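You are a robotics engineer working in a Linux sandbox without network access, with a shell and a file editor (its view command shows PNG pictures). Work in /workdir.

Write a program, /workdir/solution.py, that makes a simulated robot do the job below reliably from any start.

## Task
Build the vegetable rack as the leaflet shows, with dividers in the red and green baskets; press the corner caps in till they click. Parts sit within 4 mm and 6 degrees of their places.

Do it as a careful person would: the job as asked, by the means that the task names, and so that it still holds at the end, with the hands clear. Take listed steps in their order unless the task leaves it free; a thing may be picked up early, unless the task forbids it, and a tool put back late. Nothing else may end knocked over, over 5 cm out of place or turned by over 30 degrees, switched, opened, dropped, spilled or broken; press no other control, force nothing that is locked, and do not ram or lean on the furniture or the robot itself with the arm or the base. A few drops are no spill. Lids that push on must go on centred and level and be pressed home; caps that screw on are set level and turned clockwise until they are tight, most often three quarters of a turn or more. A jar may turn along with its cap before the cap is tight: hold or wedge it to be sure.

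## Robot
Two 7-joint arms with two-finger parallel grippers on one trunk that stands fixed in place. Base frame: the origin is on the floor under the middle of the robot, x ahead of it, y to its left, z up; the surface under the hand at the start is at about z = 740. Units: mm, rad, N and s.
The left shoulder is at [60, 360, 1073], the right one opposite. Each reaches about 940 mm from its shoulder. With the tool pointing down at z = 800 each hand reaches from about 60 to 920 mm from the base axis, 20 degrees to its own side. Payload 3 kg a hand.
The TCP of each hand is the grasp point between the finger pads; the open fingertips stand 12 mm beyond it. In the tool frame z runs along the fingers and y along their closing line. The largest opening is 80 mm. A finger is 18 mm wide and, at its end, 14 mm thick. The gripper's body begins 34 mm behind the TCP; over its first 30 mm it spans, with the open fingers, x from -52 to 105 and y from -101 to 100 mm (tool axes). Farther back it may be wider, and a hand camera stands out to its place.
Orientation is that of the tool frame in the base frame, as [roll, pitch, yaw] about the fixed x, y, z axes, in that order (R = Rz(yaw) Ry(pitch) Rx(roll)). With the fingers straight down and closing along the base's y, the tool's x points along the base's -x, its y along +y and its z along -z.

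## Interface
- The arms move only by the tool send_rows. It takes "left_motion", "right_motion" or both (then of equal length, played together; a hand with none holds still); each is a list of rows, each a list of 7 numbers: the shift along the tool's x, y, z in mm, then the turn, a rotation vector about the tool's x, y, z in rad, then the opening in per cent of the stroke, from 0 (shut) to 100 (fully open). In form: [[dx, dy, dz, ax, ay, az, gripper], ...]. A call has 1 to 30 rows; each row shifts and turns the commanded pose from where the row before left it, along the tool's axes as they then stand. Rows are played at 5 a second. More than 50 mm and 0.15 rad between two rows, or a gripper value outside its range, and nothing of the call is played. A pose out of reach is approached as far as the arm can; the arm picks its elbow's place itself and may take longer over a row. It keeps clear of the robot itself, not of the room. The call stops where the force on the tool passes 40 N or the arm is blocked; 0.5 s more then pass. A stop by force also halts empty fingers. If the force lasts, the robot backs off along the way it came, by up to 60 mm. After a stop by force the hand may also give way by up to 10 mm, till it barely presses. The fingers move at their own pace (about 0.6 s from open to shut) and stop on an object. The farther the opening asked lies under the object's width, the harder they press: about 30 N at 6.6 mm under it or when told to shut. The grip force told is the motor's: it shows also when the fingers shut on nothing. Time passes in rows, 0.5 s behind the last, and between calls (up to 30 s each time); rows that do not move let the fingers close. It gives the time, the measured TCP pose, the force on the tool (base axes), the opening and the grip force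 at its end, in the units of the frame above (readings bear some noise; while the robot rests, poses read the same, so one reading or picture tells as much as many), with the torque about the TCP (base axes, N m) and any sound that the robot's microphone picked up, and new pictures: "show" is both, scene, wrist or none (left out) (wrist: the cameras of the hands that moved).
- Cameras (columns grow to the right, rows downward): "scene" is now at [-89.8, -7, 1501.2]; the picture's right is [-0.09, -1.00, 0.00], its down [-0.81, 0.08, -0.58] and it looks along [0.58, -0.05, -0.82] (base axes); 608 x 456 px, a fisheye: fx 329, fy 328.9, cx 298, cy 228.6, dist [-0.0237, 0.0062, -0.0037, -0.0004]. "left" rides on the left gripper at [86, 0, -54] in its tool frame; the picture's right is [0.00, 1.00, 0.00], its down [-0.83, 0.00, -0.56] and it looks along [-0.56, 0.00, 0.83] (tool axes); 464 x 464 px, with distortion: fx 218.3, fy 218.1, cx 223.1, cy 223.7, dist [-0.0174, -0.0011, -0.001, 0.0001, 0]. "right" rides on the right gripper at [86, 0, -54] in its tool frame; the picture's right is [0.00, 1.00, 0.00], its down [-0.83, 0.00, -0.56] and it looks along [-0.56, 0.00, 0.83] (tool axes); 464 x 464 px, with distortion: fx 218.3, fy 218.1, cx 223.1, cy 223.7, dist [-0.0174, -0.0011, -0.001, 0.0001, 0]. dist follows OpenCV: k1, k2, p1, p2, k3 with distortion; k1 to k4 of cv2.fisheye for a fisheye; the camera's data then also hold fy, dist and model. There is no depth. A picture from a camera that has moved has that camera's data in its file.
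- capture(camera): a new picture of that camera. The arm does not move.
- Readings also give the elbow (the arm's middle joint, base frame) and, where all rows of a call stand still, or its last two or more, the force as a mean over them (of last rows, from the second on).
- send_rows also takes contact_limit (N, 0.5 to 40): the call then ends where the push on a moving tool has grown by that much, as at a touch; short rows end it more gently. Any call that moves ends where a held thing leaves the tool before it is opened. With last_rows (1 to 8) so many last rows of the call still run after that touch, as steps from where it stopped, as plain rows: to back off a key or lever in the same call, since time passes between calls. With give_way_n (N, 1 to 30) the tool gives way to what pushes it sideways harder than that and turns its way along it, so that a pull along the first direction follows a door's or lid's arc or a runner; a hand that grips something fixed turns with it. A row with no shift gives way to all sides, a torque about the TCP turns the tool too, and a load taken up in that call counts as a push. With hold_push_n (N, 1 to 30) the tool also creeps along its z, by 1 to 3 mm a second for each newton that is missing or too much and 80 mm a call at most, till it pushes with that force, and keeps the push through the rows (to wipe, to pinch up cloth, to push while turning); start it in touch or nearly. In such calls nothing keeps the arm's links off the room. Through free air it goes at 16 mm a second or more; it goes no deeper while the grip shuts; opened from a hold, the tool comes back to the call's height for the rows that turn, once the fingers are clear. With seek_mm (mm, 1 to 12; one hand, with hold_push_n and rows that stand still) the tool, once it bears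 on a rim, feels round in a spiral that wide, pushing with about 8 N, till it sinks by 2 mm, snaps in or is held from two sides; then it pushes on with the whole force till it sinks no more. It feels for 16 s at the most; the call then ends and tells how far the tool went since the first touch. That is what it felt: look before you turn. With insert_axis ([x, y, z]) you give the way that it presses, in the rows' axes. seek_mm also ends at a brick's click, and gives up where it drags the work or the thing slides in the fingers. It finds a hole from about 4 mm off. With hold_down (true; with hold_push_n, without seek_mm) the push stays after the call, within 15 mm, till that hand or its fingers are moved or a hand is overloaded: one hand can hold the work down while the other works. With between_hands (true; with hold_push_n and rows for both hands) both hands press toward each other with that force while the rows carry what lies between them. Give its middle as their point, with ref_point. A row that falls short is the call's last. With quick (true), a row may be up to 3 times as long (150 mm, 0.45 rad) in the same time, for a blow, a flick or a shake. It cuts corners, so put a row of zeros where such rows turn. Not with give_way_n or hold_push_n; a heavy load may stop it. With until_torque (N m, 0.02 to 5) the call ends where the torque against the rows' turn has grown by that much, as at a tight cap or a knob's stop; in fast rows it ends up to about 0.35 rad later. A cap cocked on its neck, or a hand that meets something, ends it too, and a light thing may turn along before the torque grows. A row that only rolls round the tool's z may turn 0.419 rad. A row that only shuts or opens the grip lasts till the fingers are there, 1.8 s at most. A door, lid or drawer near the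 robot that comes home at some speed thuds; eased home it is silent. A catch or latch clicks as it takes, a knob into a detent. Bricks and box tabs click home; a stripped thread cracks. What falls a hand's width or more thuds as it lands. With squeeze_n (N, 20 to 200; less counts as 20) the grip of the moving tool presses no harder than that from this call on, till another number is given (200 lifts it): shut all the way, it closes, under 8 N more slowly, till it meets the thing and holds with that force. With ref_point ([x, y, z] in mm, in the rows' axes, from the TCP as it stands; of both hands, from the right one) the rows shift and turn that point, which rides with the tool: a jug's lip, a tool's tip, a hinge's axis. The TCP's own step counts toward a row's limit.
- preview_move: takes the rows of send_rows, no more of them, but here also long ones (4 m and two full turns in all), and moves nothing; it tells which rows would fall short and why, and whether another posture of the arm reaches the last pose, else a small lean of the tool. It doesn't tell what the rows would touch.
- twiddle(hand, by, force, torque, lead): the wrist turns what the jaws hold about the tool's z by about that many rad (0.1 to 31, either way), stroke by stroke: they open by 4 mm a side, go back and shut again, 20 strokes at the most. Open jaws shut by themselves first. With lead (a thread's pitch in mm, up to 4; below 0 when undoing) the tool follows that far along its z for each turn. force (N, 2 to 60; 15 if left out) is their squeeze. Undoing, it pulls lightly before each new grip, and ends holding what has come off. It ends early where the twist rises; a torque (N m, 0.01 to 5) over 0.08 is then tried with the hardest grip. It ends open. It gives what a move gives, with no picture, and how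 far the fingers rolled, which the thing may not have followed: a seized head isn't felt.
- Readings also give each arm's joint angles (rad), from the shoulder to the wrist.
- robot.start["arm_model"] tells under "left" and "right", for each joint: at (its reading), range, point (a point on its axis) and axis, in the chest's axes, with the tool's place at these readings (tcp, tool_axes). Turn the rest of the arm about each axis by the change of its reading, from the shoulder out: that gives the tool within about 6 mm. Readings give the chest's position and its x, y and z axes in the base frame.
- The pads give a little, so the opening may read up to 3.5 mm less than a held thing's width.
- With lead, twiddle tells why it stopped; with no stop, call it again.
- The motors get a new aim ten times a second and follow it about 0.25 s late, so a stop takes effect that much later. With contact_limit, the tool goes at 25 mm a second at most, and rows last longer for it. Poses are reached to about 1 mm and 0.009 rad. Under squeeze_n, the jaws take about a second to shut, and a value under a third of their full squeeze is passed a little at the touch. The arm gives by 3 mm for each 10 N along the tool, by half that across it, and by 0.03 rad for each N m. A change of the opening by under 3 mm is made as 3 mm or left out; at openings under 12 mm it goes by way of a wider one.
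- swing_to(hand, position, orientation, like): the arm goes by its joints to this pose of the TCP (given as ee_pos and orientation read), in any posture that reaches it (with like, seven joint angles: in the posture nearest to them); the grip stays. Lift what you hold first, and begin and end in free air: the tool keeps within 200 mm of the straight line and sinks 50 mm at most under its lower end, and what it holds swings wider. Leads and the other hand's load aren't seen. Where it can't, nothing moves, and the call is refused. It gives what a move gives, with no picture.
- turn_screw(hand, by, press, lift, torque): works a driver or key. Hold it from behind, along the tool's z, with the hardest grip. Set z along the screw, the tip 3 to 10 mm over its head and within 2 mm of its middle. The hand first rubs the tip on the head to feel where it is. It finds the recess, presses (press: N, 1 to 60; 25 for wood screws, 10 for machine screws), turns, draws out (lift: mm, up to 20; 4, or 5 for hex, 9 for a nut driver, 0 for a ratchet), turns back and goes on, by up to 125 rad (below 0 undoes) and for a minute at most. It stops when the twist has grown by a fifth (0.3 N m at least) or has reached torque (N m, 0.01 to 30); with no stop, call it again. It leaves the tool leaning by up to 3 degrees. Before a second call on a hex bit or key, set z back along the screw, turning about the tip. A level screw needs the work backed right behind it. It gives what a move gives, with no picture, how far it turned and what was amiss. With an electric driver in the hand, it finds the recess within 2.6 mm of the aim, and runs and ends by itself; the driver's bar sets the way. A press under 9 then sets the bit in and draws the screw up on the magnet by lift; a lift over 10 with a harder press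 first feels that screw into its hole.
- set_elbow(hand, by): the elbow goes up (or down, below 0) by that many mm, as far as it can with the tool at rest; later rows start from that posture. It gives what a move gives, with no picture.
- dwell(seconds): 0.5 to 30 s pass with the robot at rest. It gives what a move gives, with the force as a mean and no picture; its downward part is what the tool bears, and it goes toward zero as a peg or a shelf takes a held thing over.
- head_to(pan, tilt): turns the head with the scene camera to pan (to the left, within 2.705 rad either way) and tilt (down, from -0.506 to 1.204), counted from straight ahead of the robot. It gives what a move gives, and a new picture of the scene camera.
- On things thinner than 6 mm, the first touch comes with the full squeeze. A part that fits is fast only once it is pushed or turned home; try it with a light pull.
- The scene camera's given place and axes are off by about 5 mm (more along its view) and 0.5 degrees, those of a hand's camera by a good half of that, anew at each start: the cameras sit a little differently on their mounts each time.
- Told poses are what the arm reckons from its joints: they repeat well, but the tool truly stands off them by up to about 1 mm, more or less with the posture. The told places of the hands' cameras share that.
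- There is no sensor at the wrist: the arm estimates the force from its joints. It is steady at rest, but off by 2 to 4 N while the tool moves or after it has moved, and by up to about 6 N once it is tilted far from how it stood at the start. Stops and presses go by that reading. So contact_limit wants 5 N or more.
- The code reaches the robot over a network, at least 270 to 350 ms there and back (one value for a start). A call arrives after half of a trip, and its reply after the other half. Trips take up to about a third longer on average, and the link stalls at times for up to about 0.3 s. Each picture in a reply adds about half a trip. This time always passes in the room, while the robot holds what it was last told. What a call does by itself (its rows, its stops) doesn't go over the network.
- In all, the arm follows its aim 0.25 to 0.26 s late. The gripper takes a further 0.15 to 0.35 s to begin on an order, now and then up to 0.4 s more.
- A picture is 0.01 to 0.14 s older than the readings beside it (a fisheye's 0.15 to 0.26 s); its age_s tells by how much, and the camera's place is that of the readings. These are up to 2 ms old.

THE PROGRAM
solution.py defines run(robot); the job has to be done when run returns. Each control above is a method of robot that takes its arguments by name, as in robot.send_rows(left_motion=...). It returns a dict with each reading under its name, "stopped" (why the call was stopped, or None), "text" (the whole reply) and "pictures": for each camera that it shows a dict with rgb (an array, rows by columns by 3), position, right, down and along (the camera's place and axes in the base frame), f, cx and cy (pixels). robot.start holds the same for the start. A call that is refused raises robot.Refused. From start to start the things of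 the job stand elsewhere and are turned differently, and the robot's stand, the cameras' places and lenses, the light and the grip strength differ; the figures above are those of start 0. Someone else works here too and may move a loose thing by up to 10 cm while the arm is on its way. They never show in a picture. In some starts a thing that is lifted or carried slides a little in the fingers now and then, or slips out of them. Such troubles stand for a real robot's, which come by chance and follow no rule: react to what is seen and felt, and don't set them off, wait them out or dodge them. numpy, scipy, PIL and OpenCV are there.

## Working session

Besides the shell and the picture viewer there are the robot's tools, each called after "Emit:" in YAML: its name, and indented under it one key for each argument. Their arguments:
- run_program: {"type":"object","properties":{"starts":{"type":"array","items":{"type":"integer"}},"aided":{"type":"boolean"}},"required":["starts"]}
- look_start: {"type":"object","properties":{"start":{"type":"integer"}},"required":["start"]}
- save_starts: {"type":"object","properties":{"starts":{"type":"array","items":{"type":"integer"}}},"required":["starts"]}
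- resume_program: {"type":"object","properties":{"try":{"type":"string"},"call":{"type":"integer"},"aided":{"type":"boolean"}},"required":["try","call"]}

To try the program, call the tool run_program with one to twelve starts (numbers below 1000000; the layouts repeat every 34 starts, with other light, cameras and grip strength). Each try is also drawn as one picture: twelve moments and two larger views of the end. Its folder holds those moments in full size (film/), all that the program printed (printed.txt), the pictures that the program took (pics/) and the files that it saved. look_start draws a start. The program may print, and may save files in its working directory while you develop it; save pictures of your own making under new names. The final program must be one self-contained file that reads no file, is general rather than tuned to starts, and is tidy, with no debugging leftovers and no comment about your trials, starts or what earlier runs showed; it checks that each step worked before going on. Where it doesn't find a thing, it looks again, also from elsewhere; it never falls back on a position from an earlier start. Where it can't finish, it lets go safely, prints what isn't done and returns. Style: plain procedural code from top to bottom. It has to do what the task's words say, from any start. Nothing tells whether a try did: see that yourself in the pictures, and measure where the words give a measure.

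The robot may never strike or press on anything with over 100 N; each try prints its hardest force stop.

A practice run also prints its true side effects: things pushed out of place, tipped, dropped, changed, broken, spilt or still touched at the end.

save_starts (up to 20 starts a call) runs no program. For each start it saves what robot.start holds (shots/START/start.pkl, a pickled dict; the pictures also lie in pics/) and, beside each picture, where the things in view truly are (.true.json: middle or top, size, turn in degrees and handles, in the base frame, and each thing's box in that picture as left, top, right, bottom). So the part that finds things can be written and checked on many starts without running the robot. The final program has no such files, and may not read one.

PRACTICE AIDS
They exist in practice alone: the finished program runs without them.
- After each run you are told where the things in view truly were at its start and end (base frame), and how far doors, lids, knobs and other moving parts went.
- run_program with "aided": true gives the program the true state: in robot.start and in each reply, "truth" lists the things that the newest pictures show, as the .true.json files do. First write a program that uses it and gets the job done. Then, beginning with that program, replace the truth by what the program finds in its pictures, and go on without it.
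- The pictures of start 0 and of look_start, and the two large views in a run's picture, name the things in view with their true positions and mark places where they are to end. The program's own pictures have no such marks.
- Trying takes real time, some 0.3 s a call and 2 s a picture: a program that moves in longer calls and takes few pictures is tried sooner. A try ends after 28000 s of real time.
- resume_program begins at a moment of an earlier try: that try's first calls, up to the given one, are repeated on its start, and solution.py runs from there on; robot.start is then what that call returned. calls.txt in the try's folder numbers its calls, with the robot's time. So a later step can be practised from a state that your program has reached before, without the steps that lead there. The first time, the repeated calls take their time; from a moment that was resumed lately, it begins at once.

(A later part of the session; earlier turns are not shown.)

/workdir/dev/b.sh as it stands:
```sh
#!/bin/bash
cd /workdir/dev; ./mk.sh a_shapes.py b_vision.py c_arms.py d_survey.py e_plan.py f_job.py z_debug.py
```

```bash
cd /workdir/dev; cat e_plan.py z_debug.py mk.sh
```

```text
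# ---------------------------------------------------------------- choosing a grip

# How high a carried part is kept above things: high enough for it to slide in the jaws, where the arm's reach allows.
HOVERS = (46, 40, 34, 28)

# turns: those that leave the part as it was.  grips: tool poses in its frame, each with a cost.
# opening and width: of the jaws round it and on it.  slant: the most that their line may slope.
# lookout: the height for a last look before gripping.  depth: how far it goes into its seat.
# slips: how far it may come to lie off its grip, along and about the level line between the jaws,
# their closing line and the way down; the likeliest case first.
HANDLING = dict.fromkeys(BASKETS, dict(
    turns=HALF_TURNS, opening=32, width=(1, 6), slant=0.2, lookout=100, depth=18,
    slips=[[5, 2, 8, 0.02, 0.04, 0.015], [5, 2, 32, 0.02, 0.12, 0.015]],
    grips=[(hanging([x, WALL[1], z], yaw, lean), abs(x) / 14 + (z + 24) / 5)
           for x, z, yaw, lean in grid((-58, -20, 0, 20, 58), (-24, -14), (0, np.pi), span(0.3, 0.075))]
    + [(hanging([WALL[0], y, -18], yaw, lean), 6)
       for y, yaw, lean in grid((-20, 0, 20), (-np.pi / 2, np.pi / 2), span(0.3, 0.075))]))
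HANDLING["divider"] = dict(
    turns=HALF_TURNS + [DOWN @ turn for turn in HALF_TURNS], opening=24, width=(1.5, 6), slant=0.2, lookout=64, depth=46,
    slips=[[2, 3, 2, 0.02, 0.03, 0.02], [3, 3, 35, 0.02, 0.03, 0.02], [5, 3, 8, 0.02, 0.12, 0.02]],
    grips=[(hanging([x, 0, z + 7 * abs(lean)], 0, lean), abs(x) / 8 + (z - 7) / 1.5)
           for x, z, lean in grid(span(25, 25), (7, 12, 19), span(0.45, 0.075))])
HANDLING["post"] = dict(
    turns=SPINS + [DOWN @ spin for spin in SPINS], opening=44, width=(12, 25), slant=0.2, lookout=55, depth=18,
    slips=[[2.4, 2, 2.4, 0.02, 0.04, 1e-4], [4, 2, 30, 0.02, 0.1, 1e-4], [5, 3, 8, 0.02, 0.2, 1e-4]],
    grips=[(hanging(z * Z, 0, lean), (z - 19) / 1.5) for z in (19, 24) for lean in span(0.9, 0.15)])
HANDLING["cap"] = dict(
    turns=SPINS, opening=37, width=(19, 27), slant=0.2, lookout=35, depth=12,
    slips=[[5, 3, 10, 0.02, 0.25, 1e-4]],
    grips=[(hanging((2 + 10 * np.cos(lean) + 9 * abs(np.sin(lean))) * Z, 0, lean) @ pose(-2 * Z), 0)
           for lean in span(1.5, 0.15)]
    + [(hanging(5 * Z, 0, side * lean) @ pose(-7 * Z), 10) for side, lean in grid((-1, 1), (1.1, 1.3, 1.55))])

# A post that has fallen over may also be taken from its side, with the fingertips, anywhere from its middle to its pin.
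FALLEN_POST = dict(HANDLING["post"], opening=31, grips=HANDLING["post"]["grips"] + [
    (hanging(z * Z, 0, lean) @ pose(-short * Z), short + abs(z - 20) / 5 + 8 * (0.7 < lean < 1.3))
    for z, short, lean in grid((0, 9, 20, 40), (6, 8.5), span(1.5, 0.15)) if abs(lean) > max(1 - z / 36, 0.5)])

# Grips to pass a part on to the other hand: a flat divider across its edges, an upturned cap by its pin.
# shown: how the part is turned when the hands meet.
PASSING = dict(
    divider=dict(HANDLING["divider"], opening=80, width=(50, 60), slant=1.1, lookout=45, depth=18,
                 slips=[[3, 2, 2, 0.03, 0.03, 0.02]], shown=[np.eye(4)],
                 grips=[(pose([x, 10.5, 0], np.pi / 2 * X) @ pose(turn=np.pi * Z), (x + 50) / 4) for x in (-50, -36)]),
    cap=dict(HANDLING["cap"], opening=34, width=(10, 16), grips=[(pose(-14 * Z), 0)],
             shown=[pose(turn=side * np.pi / 2 * X) for side in (-1, 1)]))

# Places for the shut fingers, behind a part that they are to push along x: low, or high enough to pass over a ring.
SWEEPING = dict(turns=[np.eye(4)], opening=0, slant=0.2,
                grips=[(hanging([-gap, 0, z + 9 * abs(np.sin(lean))], yaw, lean) @ pose(-12 * Z), z)
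                       for gap, z, yaw, lean in grid((15, 21, 32), (1.5, 17), span(np.pi, np.pi / 2)[1:], span(0.6, 0.15))])


def clearances(heights):
    """For the fingers, the hand and the forearm: the map padded by several margins, and the cost of each's breach."""
    floored = np.maximum(heights, BOARD)
    return [[(padded(heights, margin), cost) for margin, cost in ((0, np.inf), (4, 2), (7, 1))],
            [(padded(floored, margin), cost) for margin, cost in ((0, np.inf), (3, 20), (9, 2), (18, 1))],
            [(padded(floored, margin), cost) for margin, cost in ((55, np.inf), (68, 2), (80, 1))]]


def grip_costs(cell, hand, how, kind, T, maps, headroom):
    """For a part at T: how awkward each of its turns and grips is for this arm (infinite if impossible)."""
    poses = np.array([T @ turn @ grip for turn in how["turns"] for grip, _ in how["grips"]])
    _, bearing, _, roll, *lean = about_shoulder(hand, poses).T
    tilt = np.hypot(*lean)
    strain = np.maximum(*[abs(stretch(hand, shifted(poses, rise * Z)) - 468) for rise in (0, headroom)])
    costs = (tilt / 0.35) ** 2 + ((roll + 0.4) / 2.2) ** 4 + (np.maximum(strain - 205, 0) / 22) ** 2 + bearing ** 2
    costs[(tilt > 1.6) | (strain > 244) | (abs(roll + 0.8) > 2.7) | (abs(poses[:, 2, 1]) > how["slant"])] = np.inf
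    for failed in cell["failed"][hand]:
        apart = np.linalg.norm((poses - failed)[:, :3] * [30, 30, 30, 1], axis=(1, 2))
        costs += 200 / (1 + apart) ** 1.7
    viable = np.flatnonzero(np.isfinite(costs))
    if len(viable):
        fingers = finger_cloud(how["opening"])
        fingers = carried(poses[viable], fingers[abs(fingers[:, 1]) > 0.55 * how["opening"]])
        if how is not PASSING["divider"]:
            costs[viable[fingers[..., 2].min(1) < min(underside(kind, T), BOARD) + 1]] = np.inf
        clouds = fingers, carried(poses[viable], HAND_CLOUD), forearm_points(hand, poses[viable])
        for points, margins in zip(clouds, maps):
            for heights, cost in margins:
                costs[viable[rise_needed(heights, points) > 0]] += cost
    return costs.reshape(len(how["turns"]), -1)


def seat_pose(seat):
    return seat["base"]["pose"] @ seat["local"]


def spot_seat(T):
    """A place to set a part down at that is no part of the rack."""
    return dict(base=dict(kind=None, pose=T), local=np.eye(4))


def best_plan(cell, parts, seats, liking, how):
    """The least awkward way to bring one of the parts into one of the seats; liking adds to a pair's cost."""
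    kind, before, plans = parts[0]["kind"], clearances(relief(cell)), []
    after = clearances(relief(cell, parts[0])) if len(parts) == 1 else before
    for hand in [hand for hand in SIDES if hand != cell["waiting"]]:
        picks = [grip_costs(cell, hand, how, kind, part["pose"], before, how["lookout"]) for part in parts]
        places = [grip_costs(cell, hand, how, kind, seat_pose(seat), after, how["depth"] + HOVERS[-1])
                  for seat in seats]
        for (part, pick), (seat, place) in itertools.product(zip(parts, picks), zip(seats, places)):
            costs = pick.min(0) + place.min(0) + [cost for _, cost in how["grips"]]
            costs += distance(part["pose"], seat_pose(seat)) / 150
            n = costs.argmin()
            taken, placed = how["turns"][pick[:, n].argmin()], how["turns"][place[:, n].argmin()]
            grip = taken @ how["grips"][n][0]
            plans.append(dict(cost=costs[n] + 0.6 * (hand != cell["busy"]) + liking(part, seat), hand=hand, how=how,
                              part=part, seat=seat, grip=grip, held=inverse(grip), turn=placed @ inverse(taken)))
    return min(plans, key=lambda plan: plan["cost"])


def tool_poses(plan):
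    """Where the tool takes hold of the part, and where it lets go."""
    return plan["part"]["pose"] @ plan["grip"], seat_pose(plan["seat"]) @ plan["turn"] @ plan["grip"]


def carrying_way(cell, plan, start, goal):
    """Poses that carry the part from start to a place above the tool's goal."""
    aboves = np.array([shifted(goal, (plan["how"]["depth"] + hover) * Z) for hover in HOVERS])
    n = np.maximum(stretch(plan["hand"], aboves), EASY_STRETCH - 5).argmin()
    return route(cell, plan["hand"], start, aboves[n], plan["part"], shifted(plan["held"], (HOVERS[n] - 22) * Z))


def thinned(way):
    """Enough of a route's poses to stand for it in a preview."""
    return way[1:-2:len(way) // 11 + 1] + way[-2:]


def falls_short(cell, hand, poses):
    rows = rows_through([tool_pose(cell, hand), *poses], 40, step=2000.0, turn=2.0)
    return "fall short" in cell["robot"].preview_move(**{hand + "_motion": rows})["text"]


def first_shortfall(cell, plan):
    """The first of the plan's two tool poses that the arm can't get to, or None."""
    hand, (pick, place), poses = plan["hand"], tool_poses(plan), []
    for way, goal in ((route(cell, hand, tool_pose(cell, hand), shifted(pick, plan["how"]["lookout"] * Z)), pick),
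                      (carrying_way(cell, plan, pick, place), place)):
        poses += thinned(way) + [goal]
        if falls_short(cell, hand, poses):
            log("PREVIEW", len(poses))
            return goal
    return None


def no_liking(part, seat):
    return 0


def choose(cell, parts, seats, liking=no_liking, how=None):
    """The best plan that the arm can really follow, or None."""
    for _ in range(12 if parts and seats else 0):
        fallen = all(part["kind"] == "post" and abs(part["pose"][2, 2]) < 0.9 for part in parts)
        plan = best_plan(cell, parts, seats, liking, how or (FALLEN_POST if fallen else HANDLING[parts[0]["kind"]]))
        log("PLAN", plan["part"]["kind"], plan["hand"], round(plan["cost"], 1), plan["part"]["pose"][:3, 3], seat_pose(plan["seat"])[:3, 3], about_shoulder(plan["hand"], np.array(tool_poses(plan)))[:, 3:].ravel(), plan["grip"][:3, 3])
        if not np.isfinite(plan["cost"]):
            break
        make_room(cell, plan["hand"])
        if first_shortfall(cell, plan) is None:
            return plan
        park(cell, plan["hand"])
        shortfall = first_shortfall(cell, plan)
        if shortfall is None:
            return plan
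        cell["failed"][plan["hand"]].append(shortfall)
    return None


# ======== development only ========
import pickle as _pickle, time as _time
_LOG = open('log.txt', 'w'); _REC = []
def log(*a): print(*a, file=_LOG, flush=True)
np.set_printoptions(precision=2, suppress=True, linewidth=200)
_TRUTH = [None]
def check(kind, T):
    things = [t for t in _TRUTH[0] or [] if kind in t['name']]
    if not things: return ''
    c = apply(T, [0, 0, -25 if kind in BASKETS else 1.5 if kind == 'cap' else 0])
    t = min(things, key=lambda t: np.linalg.norm(c - t['centre']))
    return f"| err {c - t['centre']} tilt {np.degrees(np.arccos(min(1, abs(T[2, 2])))):.0f}/{t['tilt']}"
class _Spy:
    def __init__(s, robot): s.r = robot; s.start = robot.start; s.Refused = robot.Refused; s.n = 0; s.last = robot.start
    def __getattr__(s, name):
        def call(**k):
            r = getattr(s.r, name)(**k); s.n += 1
            h = 'left' if 'left_motion' in k else 'right' if 'right_motion' in k else k.get('hand')
            extra = [l[:160] for l in r['text'].split('\n') if not l.startswith(('left_', 'right_', 'time', 'chest', 'head', 'truth', 'left joints', 'right joints', 'pictures'))]
            if 'left_ee_pos' in r: s.last = r
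            if name == 'send_rows':
                log(s.n, h[0], len(k[h + '_motion']), k.get('contact_limit', ''), 't', r['time'], r[h + '_ee_pos'], r[h + '_orientation'], 'F', r[h + '_ft_force'], 'w', r[h + '_gripper_width'], 'q', np.array(r[h + '_joint angles']), *extra)
            elif name != 'preview_move': log(s.n, name, k.get('camera', ''), *extra[:2])
            if r.get('pictures'): _TRUTH[0] = r.get('truth')
            for c in r.get('pictures', {}):
                _REC.append(dict(tag='', n=s.n, cam=c, truth=r.get('truth'), **{a: b for a, b in s.last.items() if a.startswith(('left_', 'right_'))}))
                _pickle.dump(_REC, open('rec.pkl', 'wb'))
            return r
        return call
_run = run
def run(robot):
    t = _time.time()
    try: _run(_Spy(robot))
    finally: log('cpu', _time.process_time(), 'real', _time.time() - t)
#!/bin/bash
cd /workdir/dev; cat "$@" > ../solution.py; python3 -m py_compile ../solution.py && echo built
```

```bash
cd /workdir/dev; cat f_job.py
```

```text
# ---------------------------------------------------------------- moving one part

def holds(cell, plan):
    least, most = plan["how"]["width"]
    return cell["opening"][plan["hand"]] == 0 and least < jaw_width(cell, plan["hand"]) < most


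def pick_up(cell, plan):
    """Look closely at the part, and take hold of it where it is now."""
    hand, how, part = plan["hand"], plan["how"], plan["part"]
    kind = part["kind"]
    cell["busy"], cell["opening"][hand] = hand, how["opening"]
    travel(cell, hand, shifted(tool_poses(plan)[0], how["lookout"] * Z))
    T, quality = settle([look(cell, hand)], kind, part["pose"], 6, all_but(cell, part))
    log("PRE", kind, round(quality, 2), T[:3, 3] - part["pose"][:3, 3], check(kind, T))
    if quality > SURE:
        part["pose"] = T
    elif quality < 0.3 or not part["searched"]:
        raise Hitch(f"the {NAMES[kind]} wasn't seen where it had been")
    plan["origin"], goal = part["pose"], tool_poses(plan)[0]
    follow(cell, hand, [shifted(goal, (how["lookout"] - 10) * Z), goal], 5.0, contact_limit=9)
    if distance(tool_pose(cell, hand), goal) > 4:
        lift(cell, hand, 5)
        follow(cell, hand, [goal], 5.0, contact_limit=11)
    if distance(tool_pose(cell, hand), goal) < 4:
        set_jaws(cell, hand, 0)
    if not holds(cell, plan):
        log("NOTE missed", distance(tool_pose(cell, hand), goal), jaw_width(cell, hand))
        cell["failed"][hand].append(goal)
        raise Hitch(f"the {NAMES[kind]} wasn't gripped")


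def take_aim(cell, plan):
    """With the part above its seat: measure how it lies in the hand and where the rack stands."""
    part, base, view = plan["part"], plan["seat"]["base"], look(cell, plan["hand"])
    kind, expected, closing = part["kind"], view["tool"] @ plan["held"], view["tool"][:3, 1]
    if not holds(cell, plan):
        raise Hitch(f"the {NAMES[kind]} slipped out")
    level = unit(np.cross(Z, closing))
    axes, part["pose"], bar = np.column_stack([level, closing, np.cross(level, closing)]), expected, LIKELY
    for slip in plan["how"]["slips"]:
        T, quality = fit([view], kind, expected, slip, (), axes)
        if quality > bar:
            part["pose"] = T
        bar = max(bar, 0.65, quality + 0.15)
        if bar > 0.95:
            break
    log("HELD", kind, round(max(bar - .15, 0), 2), (inverse(view["tool"]) @ part["pose"] - plan["held"])[:3, 3], turn_of(inverse(view["tool"]) @ part["pose"] @ inverse(plan["held"])), check(kind, part["pose"]))
    plan["held"] = inverse(view["tool"]) @ part["pose"]
    if base["kind"] in BASKETS and kind not in BASKETS:
        T, quality = fit([view], base["kind"], base["pose"], [6, 6, 2, 0.008, 0.008, 0.03], all_but(cell, base))
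        log("RACK", base["kind"], round(quality, 2), T[:3, 3] - base["pose"][:3, 3], round(heading(T) - heading(base["pose"]), 3), check(base["kind"], T))
        if quality < 0.5:
            raise Hitch("the rack wasn't seen where it had been")
        shift_rack(cell, base, T)


def tool_over(plan, height):
    """The tool's pose that has the held part this high above its seat."""
    return shifted(seat_pose(plan["seat"]), height * Z) @ plan["turn"] @ inverse(plan["held"])


def height_left(cell, plan):
    return (tool_pose(cell, plan["hand"]) @ plan["held"] - seat_pose(plan["seat"]))[2, 3]


def carry(cell, plan):
    follow(cell, plan["hand"], carrying_way(cell, plan, tool_pose(cell, plan["hand"]), tool_over(plan, 0)))


def feel_for_hole(cell, hand):
    """With the held part resting on its seat's rim: feel round till it sinks in."""
    down = -tool_pose(cell, hand)[2, :3]
    with contextlib.suppress(Hitch):
        play(cell, hand, [[0] * 7] * 5, hold_push_n=9, seek_mm=7, insert_axis=down.tolist())


def insert(cell, plan):
    """Carry the held part to its seat and push it home.

    If it meets the rim, the hole is felt for; if that fails too, the grip is trusted in place of the picture.
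    """
    hand, part, depth = plan["hand"], plan["part"], plan["how"]["depth"]
    carry(cell, plan)
    for feel, trust_grip in ((False, False), (True, False), (True, True), (True, False)):
        aim = tool_over(plan, 0)
        take_aim(cell, plan)
        if distance(aim, tool_over(plan, 0)) > 5:
            follow(cell, hand, [tool_over(plan, depth + 16)])
            take_aim(cell, plan)
        if trust_grip:
            plan["held"] = inverse(plan["grip"])
        follow(cell, hand, [tool_over(plan, max(depth + 12, height_left(cell, plan) * trust_grip))], 15.0)
        touched = follow(cell, hand, [tool_over(plan, -9)], 4.0, contact_limit=8)
        if feel and touched and height_left(cell, plan) > depth - 7:
            log("NOTE feel", height_left(cell, plan).round(1))
            feel_for_hole(cell, hand)
        left = height_left(cell, plan)
        log("DOWN", part["kind"], feel, touched, left.round(1))
        if left < depth - 7 and (touched or left > -7):
            if plan["seat"]["base"]["kind"] and (left > 2.5 or part["kind"] == "cap"):
                lift(cell, hand, -max(left, 0) - 9, 3.0, contact_limit=18)
                log("PUSH", height_left(cell, plan).round(1), cell["clicks"])
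            part["pose"] = seat_pose(plan["seat"]) @ plan["turn"]
            return
        lift(cell, hand, max(depth - left, 0) + 16)
    raise Hitch(f"the {NAMES[part['kind']]} won't go in")


def let_go(cell, plan):
    set_jaws(cell, plan["hand"], plan["how"]["opening"])
    lift(cell, plan["hand"], 50)


def press_cap(cell, hand, cap):
    """Press a cap with the tips of the shut fingers until it clicks."""
    clicks, above = cell["clicks"], tool_pose(cell, hand)
    set_jaws(cell, hand, 0)
    follow(cell, hand, [shifted(above, cap["pose"][:3, 3] + 28 * Z - apply(above, 10 * Z))])
    for force in (20, 32):
        if cell["clicks"] == clicks:
            lift(cell, hand, -27, 3.0, contact_limit=force)
            lift(cell, hand, 12)
    follow(cell, hand, [above])
    log("NOTE pressed", cell["clicks"] - clicks)


def look_across(cell, hand, T):
    """A picture of an upright divider's face."""
    poses = np.array([hanging(T[:3, 3] + 75 * Z, heading(T) + side * np.pi / 2) for side in (-1, 1)])
    return look_from(cell, hand, poses[abs(about_shoulder(hand, poses)[:, 3] + 0.4).argmin()], T[:3, 3])


def sits_home(cell, views, part):
    T, agreement = fit(views, part["kind"], part["pose"], [3, 3, 8, 0.03, 0.03, 0.02], all_but(cell, part))
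    off = inverse(part["pose"]) @ T
    log("HOME", part["kind"], round(agreement, 2), off[:3, 3], turn_of(off), check(part["kind"], T))
    enough = 0.75 if part["kind"] == "divider" else 0.5
    return agreement > enough and abs(off[2, 3]) < 3.5 and np.hypot(*off[:2, 3]) < 6 and off[2, 2] > np.cos(0.08)


def deliver(cell, plan):
    """Put the held part in its seat, let go, and see that a part of the rack sits as it should."""
    hand, part, seat, clicks = plan["hand"], plan["part"], plan["seat"], cell["clicks"]
    insert(cell, plan)
    let_go(cell, plan)
    if seat["base"]["kind"]:
        if part["kind"] == "cap" and cell["clicks"] == clicks:
            press_cap(cell, hand, part)
        view = look_across(cell, hand, part["pose"]) if part["kind"] == "divider" else look(cell, hand)
        if not (sits_home(cell, [view], part) or sits_home(cell, views_round(cell, part["pose"][:3, 3] - 20 * Z), part)):
            raise Hitch(f"the {NAMES[part['kind']]} doesn't sit in its place")
        part["fitted"] = seat["filled"] = True


def find_again(cell, part, spot):
    """Find the rack and a part that has got away. As that may stand anywhere, the arms keep higher meanwhile."""
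    cell["parts"], cell["allowance"] = all_but(cell, part), 10 if part["kind"] == "cap" else 70
    persist(find_rack, cell)
    persist(search, cell, part["kind"], [spot])
    cell["allowance"] = 0


def recover(cell, plan):
    """After a hitch: set down what the hand still holds, and find the rack and the part anew."""
    hand, part = plan["hand"], plan["part"]
    spot = part["pose"][:3, 3]
    if holds(cell, plan):
        cell["failed"][hand].append(tool_poses(plan)[1])
        spot = plan["origin"][:3, 3]
        try:
            insert(cell, dict(plan, seat=spot_seat(plan["origin"]), turn=np.eye(4)))
        except Hitch:
            if holds(cell, plan):
                lift(cell, hand, TABLE - tool_pose(cell, hand)[2, 3], 5.0, contact_limit=8)
    if cell["opening"][hand] == 0:
        spot = (tool_pose(cell, hand) @ plan["held"])[:3, 3]
    with contextlib.suppress(Hitch):
        let_go(cell, plan)
    find_again(cell, part, spot)


def transfer(cell, parts, seats, liking=no_liking):
    """Bring one of the parts into one of the seats. Returns whether there was a way to."""
    plan = choose(cell, parts, seats, liking)
    if plan:
        try:
            pick_up(cell, plan)
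            deliver(cell, plan)
        except Hitch as hitch:
            log("HITCH", hitch)
            recover(cell, plan)
            raise
    return bool(plan)


def persist(action, *arguments):
    """Do the action, beginning again after each hitch."""
    for _ in range(10):
        try:
            return action(*arguments)
        except Hitch as hitch:
            print(f"Trying again, as {hitch}.")
    raise Failure("a step keeps going wrong")


# ---------------------------------------------------------------- parts that lie awkwardly

def stands(cell, kind):
    """Seats in the holders that stand empty; a cap fits into the ring of a post."""
    shape = "divider" if kind == "divider" else "post"
    heights, outline = padded(relief(cell), 0), box_points(HOLDERS[shape], 4.0)
    poses = [holder["pose"] for holder in cell["holders"] if holder["kind"] == shape
             and heights[map_cells(apply(holder["pose"], outline))].max() < HOLDER_TOP + 3]
    return [spot_seat(pose([*T[:2, 3], RING_TOP]) if kind == "cap" else T) for T in poses]


def rate_stops(cell, kind, stops, seats):
    """Note at each place to set a part down at how awkward the way on from there to a seat is."""
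    for stop in stops:
        onward = best_plan(cell, [dict(kind=kind, pose=seat_pose(stop))], seats, no_liking, HANDLING[kind])
        stop["onward"] = 10 + min(onward["cost"], 60)
    return stops


def way_on(part, seat):
    return seat.get("onward", 0)


def regrip(cell, parts, seats):
    """Stand a post or cap in a ring, so that another grip gets it to a seat."""
    kind = parts[0]["kind"]
    return transfer(cell, parts, rate_stops(cell, kind, stands(cell, kind), seats), way_on)


def hand_over(cell, parts, seats):
    """Pick up a flat divider or an upturned cap, and pass it to the other hand, which takes it to a seat."""
    kind, middle = parts[0]["kind"], parts_of(cell, "red")[0]["pose"][1, 3]
    meetings = [spot_seat(pose([x, middle, z], yaw * Z) @ shown)
                for x, z, yaw in grid((420, 500), (1020, 1180), span(0.4, 0.4)) for shown in PASSING[kind]["shown"]]
    plan = giving = choose(cell, parts, meetings, how=PASSING[kind])
    if not giving:
        return False
    giver, part, stops = giving["hand"], giving["part"], rate_stops(cell, kind, stands(cell, kind), seats)
    try:
        pick_up(cell, giving)
        carry(cell, giving)
        follow(cell, giver, [tool_over(giving, 0)])
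        part["pose"], cell["waiting"] = tool_pose(cell, giver) @ giving["held"], giver
        taking = choose(cell, [part], seats + stops, way_on)
        if not taking:
            raise Hitch(f"the other hand can't take the {kind}")
        pick_up(cell, taking)
        plan = taking
        set_jaws(cell, giver, giving["how"]["opening"])
        follow(cell, giver, [tool_pose(cell, giver) @ pose(-110 * Z)])
        cell["waiting"], plan["origin"] = None, seat_pose([*stops, plan["seat"]][0])
        park(cell, giver)
        deliver(cell, plan)
    except Hitch as hitch:
        log("HITCH", hitch)
        if cell["waiting"] and plan is giving:
            set_jaws(cell, other_hand(giver), 40)
            park(cell, other_hand(giver))
        cell["waiting"] = None
        recover(cell, plan)
        raise
    return True


def openness(heights, level, enough):
    """A map of how far each spot is from anything that rises above the level."""
    return np.minimum(MAP_CELL * cv2.distanceTransform(np.uint8(heights < level), cv2.DIST_L2, 3), enough)


def sweeps(cell, part):
    """The hands and tool paths that can push the part, with the way that it goes; the most useful first."""
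    kind, middle, rest = part["kind"], part["pose"][:3, 3], relief(cell, part)
    cloud, maps, options = apply(part["pose"], SHAPES[kind]["cloud"]), clearances(relief(cell)), []
    floor, rack = cloud[:, 2].min(), parts_of(cell, "red")[0]["pose"][:2, 3]
    room = openness(rest, floor + 25, 130) + openness(rest, floor + 5, 45)
    for spin, hand in itertools.product(SPINS, SIDES):
        way = spin[:3, 0]
        rear, end = shifted(spin, [*(middle + way * ((cloud - middle) @ way).min())[:2], floor]), middle + 70 * way
        costs = grip_costs(cell, hand, SWEEPING, kind, rear, maps, 0)[0] - room[map_cells(end)] / 3
        costs += np.maximum(abs(end[:2] - rack + [75, 0]) - [135, 360], 0).sum() / 2
        if rise_needed(rest, cloud + np.arange(10, 80, 10)[:, None, None] * way).max() < 4:
            options += [(cost + z, hand, way, rear @ grip) for cost, (grip, z) in zip(costs, SWEEPING["grips"])
                        if np.isfinite(cost) and z < np.ptp(cloud[:, 2])]
    fingers, body = padded(rest, 0), padded(np.maximum(rest, BOARD), 3)
    for _, hand, way, start in sorted(options, key=lambda option: option[0]):
        path = np.array([shifted(start, gone * way) for gone in range(0, 101, 20)])
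        if max(rise_needed(fingers, carried(path, finger_cloud(0))).max(),
               rise_needed(body, carried(path, HAND_CLOUD)).max()) < 0:
            yield hand, path, way


def sweep(cell, parts, seats):
    """Push a part that no grip gets at into the open, with the shut fingers."""
    for hand, path, way in itertools.islice(sweeps(cell, parts[0]), 60):
        approach = route(cell, hand, tool_pose(cell, hand), shifted(path[0], 35 * Z))
        if falls_short(cell, hand, [*thinned(approach), path[0], path[-1]]):
            continue
        log("NOTE sweep", hand, way, path[0][:3, 3], path[0][:3, 2])
        make_room(cell, hand)
        cell["opening"][hand] = 0
        cell["failed"][hand].append(path[0])
        follow(cell, hand, approach[1:])
        with contextlib.suppress(Hitch):
            if not follow(cell, hand, [path[0]], 5.0, contact_limit=9):
                follow(cell, hand, [path[-1]], 5.0, contact_limit=9)
            lift(cell, hand, 50)
        find_again(cell, parts[0], parts[0]["pose"][:3, 3] + 70 * way)
        return True
    return False


def pick_cost(cell, cap, maps):
    return min(grip_costs(cell, hand, HANDLING["cap"], "cap", cap["pose"], maps, 35).min() for hand in SIDES)


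def boxed_in(cell, limit=8):
    """The caps that the finished rack would make hard to get at, and those of them that are easier to take now."""
    heights = cell["fixtures"].copy()
    tower = box_points(box(-116, 116, -71, 71, 0, RACK_TOP - RED_RIM), 3.0)
    add_to_map(heights, apply(parts_of(cell, "red")[0]["pose"], tower))
    maps, caps, free = [clearances(h) for h in (cell["fixtures"], relief(cell), heights)], [], []
    for cap in loose(cell, "cap"):
        at_best, now, at_last = (pick_cost(cell, cap, margins) for margins in maps)
        if at_last > at_best + 2:
            caps.append(cap)
            if now < min(limit, at_last):
                free.append(cap)
    return caps, free


def make_way(cell, last_chance):
    """Move a cap that the rack would box in to the farthest empty ring."""
    rack, caps = parts_of(cell, "red")[0]["pose"], boxed_in(cell, 40 if last_chance else 8)[1]
    rings = [ring for ring in stands(cell, "cap") if distance(seat_pose(ring), rack) > 240]
    transfer(cell, caps, rings, lambda cap, ring: -distance(seat_pose(ring), rack) / 15)


# ---------------------------------------------------------------- the leaflet's steps

STEPS = (("divider", "red"), ("post", "red"), ("yellow", "red"), ("post", "yellow"),
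         ("green", "yellow"), ("divider", "green"), ("cap", "green"))


def seats_on(basket, kind):
    if kind in BASKETS:
        places = [pose((POST_BODY + BASKET_HEIGHT) * Z)]
    elif kind == "divider":
        places = [pose([x, 0, DIVIDER_HALF[2] - BASKET_FLOOR], np.pi / 2 * Z) for x in SLOTS]
    else:
        places = [pose([x, y, POST_BODY / 2 if kind == "post" else 0]) for x, y in SOCKETS]
    return [dict(base=basket, local=place, filled=False) for place in places]


def loose(cell, kind):
    return [part for part in parts_of(cell, kind) if not part["fitted"]]


def gap(T, parts, default=0):
    return min([distance(T, part["pose"]) for part in parts], default=default)


def fit_one(cell, kind, seats, caps_matter):
    """Fill one of the seats: with a part that has strayed, else with one that is in a stray's way, else with any.

    Seats next to a stray or a cap that would be boxed in are filled last.
    """
    caps, free = boxed_in(cell) if caps_matter else ([], [])
    parts = loose(cell, kind)
    strays = [part for part in parts if part["searched"]]
    beside = [part for part in parts if not part["searched"] and gap(part["pose"], strays, np.inf) < 140]

    def liking(part, seat):
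        hemmed_in = caps if part["searched"] else caps + strays
        taking = -distance(part["pose"], seat["base"]["pose"]) if free else gap(part["pose"], hemmed_in)
        return (taking - gap(seat_pose(seat), hemmed_in)) / 15

    direct = functools.partial(transfer, liking=liking)
    ways = [direct] + [regrip] * (kind in ("post", "cap")) + [hand_over] * (kind in PASSING)
    options = [*itertools.product(ways, [strays]), (direct, beside), (sweep, strays),
               *itertools.product(ways + [sweep], [parts])]
    if not any(chosen and way(cell, chosen, seats) for way, chosen in options):
        raise Failure(f"no grip gets a {NAMES[kind]} to its place")
    if not any(seat["filled"] for seat in seats):
        raise Hitch(f"the {NAMES[kind]} needs a new grip")


def do_step(cell, kind, carrier):
    seats, caps_matter = seats_on(parts_of(cell, carrier)[0], kind), (kind, carrier) == ("post", "red")
    while seats:
        persist(fit_one, cell, kind, seats, caps_matter)
        seats = [seat for seat in seats if not seat["filled"]]
        if caps_matter:
            persist(make_way, cell, len(seats) < 2)


def run(robot):
    cell = dict(robot=robot, reading=robot.start, parts=[], holders=[], clicks=0, busy=None, waiting=None, allowance=0,
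                fixtures=np.full(MAP_SIZE, 1020, np.float32), opening=dict.fromkeys(SIDES, 80),
                mounts=dict.fromkeys(SIDES, np.eye(4)), failed={hand: [] for hand in SIDES})
    steps = list(STEPS)
    try:
        persist(survey, cell)
        _pickle.dump({k: v for k, v in cell.items() if k in ("mounts", "parts", "holders")} | dict(fixtures=cell["fixtures"].astype(np.int16)), open("survey.pkl", "wb"))
        while steps:
            do_step(cell, *steps[0])
            steps.pop(0)
        print(f"The rack is built; {cell['clicks']} clicks were heard.")
    except (Failure, robot.Refused) as trouble:
        left_over = ", ".join(f"{NAMES[kind]}{'s' * (kind not in BASKETS)} on the {NAMES[carrier]}"
                              for kind, carrier in steps)
        print(f"Stopped, as {trouble}. Not done: {left_over}.")
    for hand in SIDES:
        try:
            park(cell, hand)
        except (Hitch, robot.Refused) as trouble:
            print(f"The {hand} arm isn't parked, as {trouble}.")
```

```bash
cd /workdir/dev; ./b.sh; cat sm.py; cat nl.sh; cat ed.py
```

```text
built
import sys,re,glob,numpy as np
def nums(s): return [float(x) for x in re.findall(r'-?\d+\.?\d*(?:e-?\d+)?',s)]
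for run in sorted(sum([glob.glob('/workdir/runs/'+a+'*') for a in sys.argv[1:]],[])):
    try: L=open(run+'/log.txt').read().split('\n')
    except Exception: continue
    out=[];Q={}
    for n,l in enumerate(L):
        l=re.sub(' +',' ',l); w=l.split(' '); bad=False
        if w[0] in('PRE','HELD','RACK','HOME','CAL'):
            q=float(w[2]); v=nums(l[l.index('['):].split('|')[0])
            if not(w[0]=='RACK' and q==0): Q.setdefault(w[0],[]).append(q); bad=q<.6
            if w[0]!='CAL': bad|=max(map(abs,v[:3]))>(4 if w[0] in('RACK','PRE') else 3)
            if w[0] in('HELD','HOME'): bad|=max(map(abs,v[3:6]))>.05
        elif w[0]=='DOWN': bad='(0, 0) True' not in l or abs(float(w[-1]))>3
        elif w[0]=='FIND': bad=.5<float(w[2])<.68 and w[1] not in('yellow','green')
        elif w[0] in('HITCH','PREVIEW','NOTE'): bad=True
        elif w[0].isdigit(): bad=('stopped' in l and 'as much as was asked' not in l) or ('heard' in l and 'snap' not in l) or 'reach' in l
        if bad: out.append(f'   {n+1}: '+(l[:190] if not w[0].isdigit() else ' '.join(w[:9])+' '+l[l.rindex(']'):][:120]))
    print(run.split('/')[-1],L[-2][:40],{k:min(v) for k,v in Q.items()}); print('\n'.join(out[:14])) if out else None
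#!/bin/bash
# non-call lines of a log: nl.sh run [tail]
grep -n -v "^[0-9]* \(l\|r\|capture\|swing_to\|head_to\) " /workdir/runs/$1/log.txt | grep -v ":FIND\|:CAL" | tail -${2:-20} | sed 's/np.float64//g; s/array//g; s/np.True_/T/g; s/np.False_/F/g; s/  */ /g; s/[()]//g' | cut -c1-${3:-250}
def sub(f,a,b,n=1):
    s=open(f).read(); assert s.count(a)>=1,(f,a); open(f,'w').write(s.replace(a,b) if n==0 else s.replace(a,b,n))
def between(f,a,b,new):
    s=open(f).read(); i=s.index(a); j=s.index(b,i) if b else len(s); open(f,'w').write(s[:i]+new+s[j:])
```

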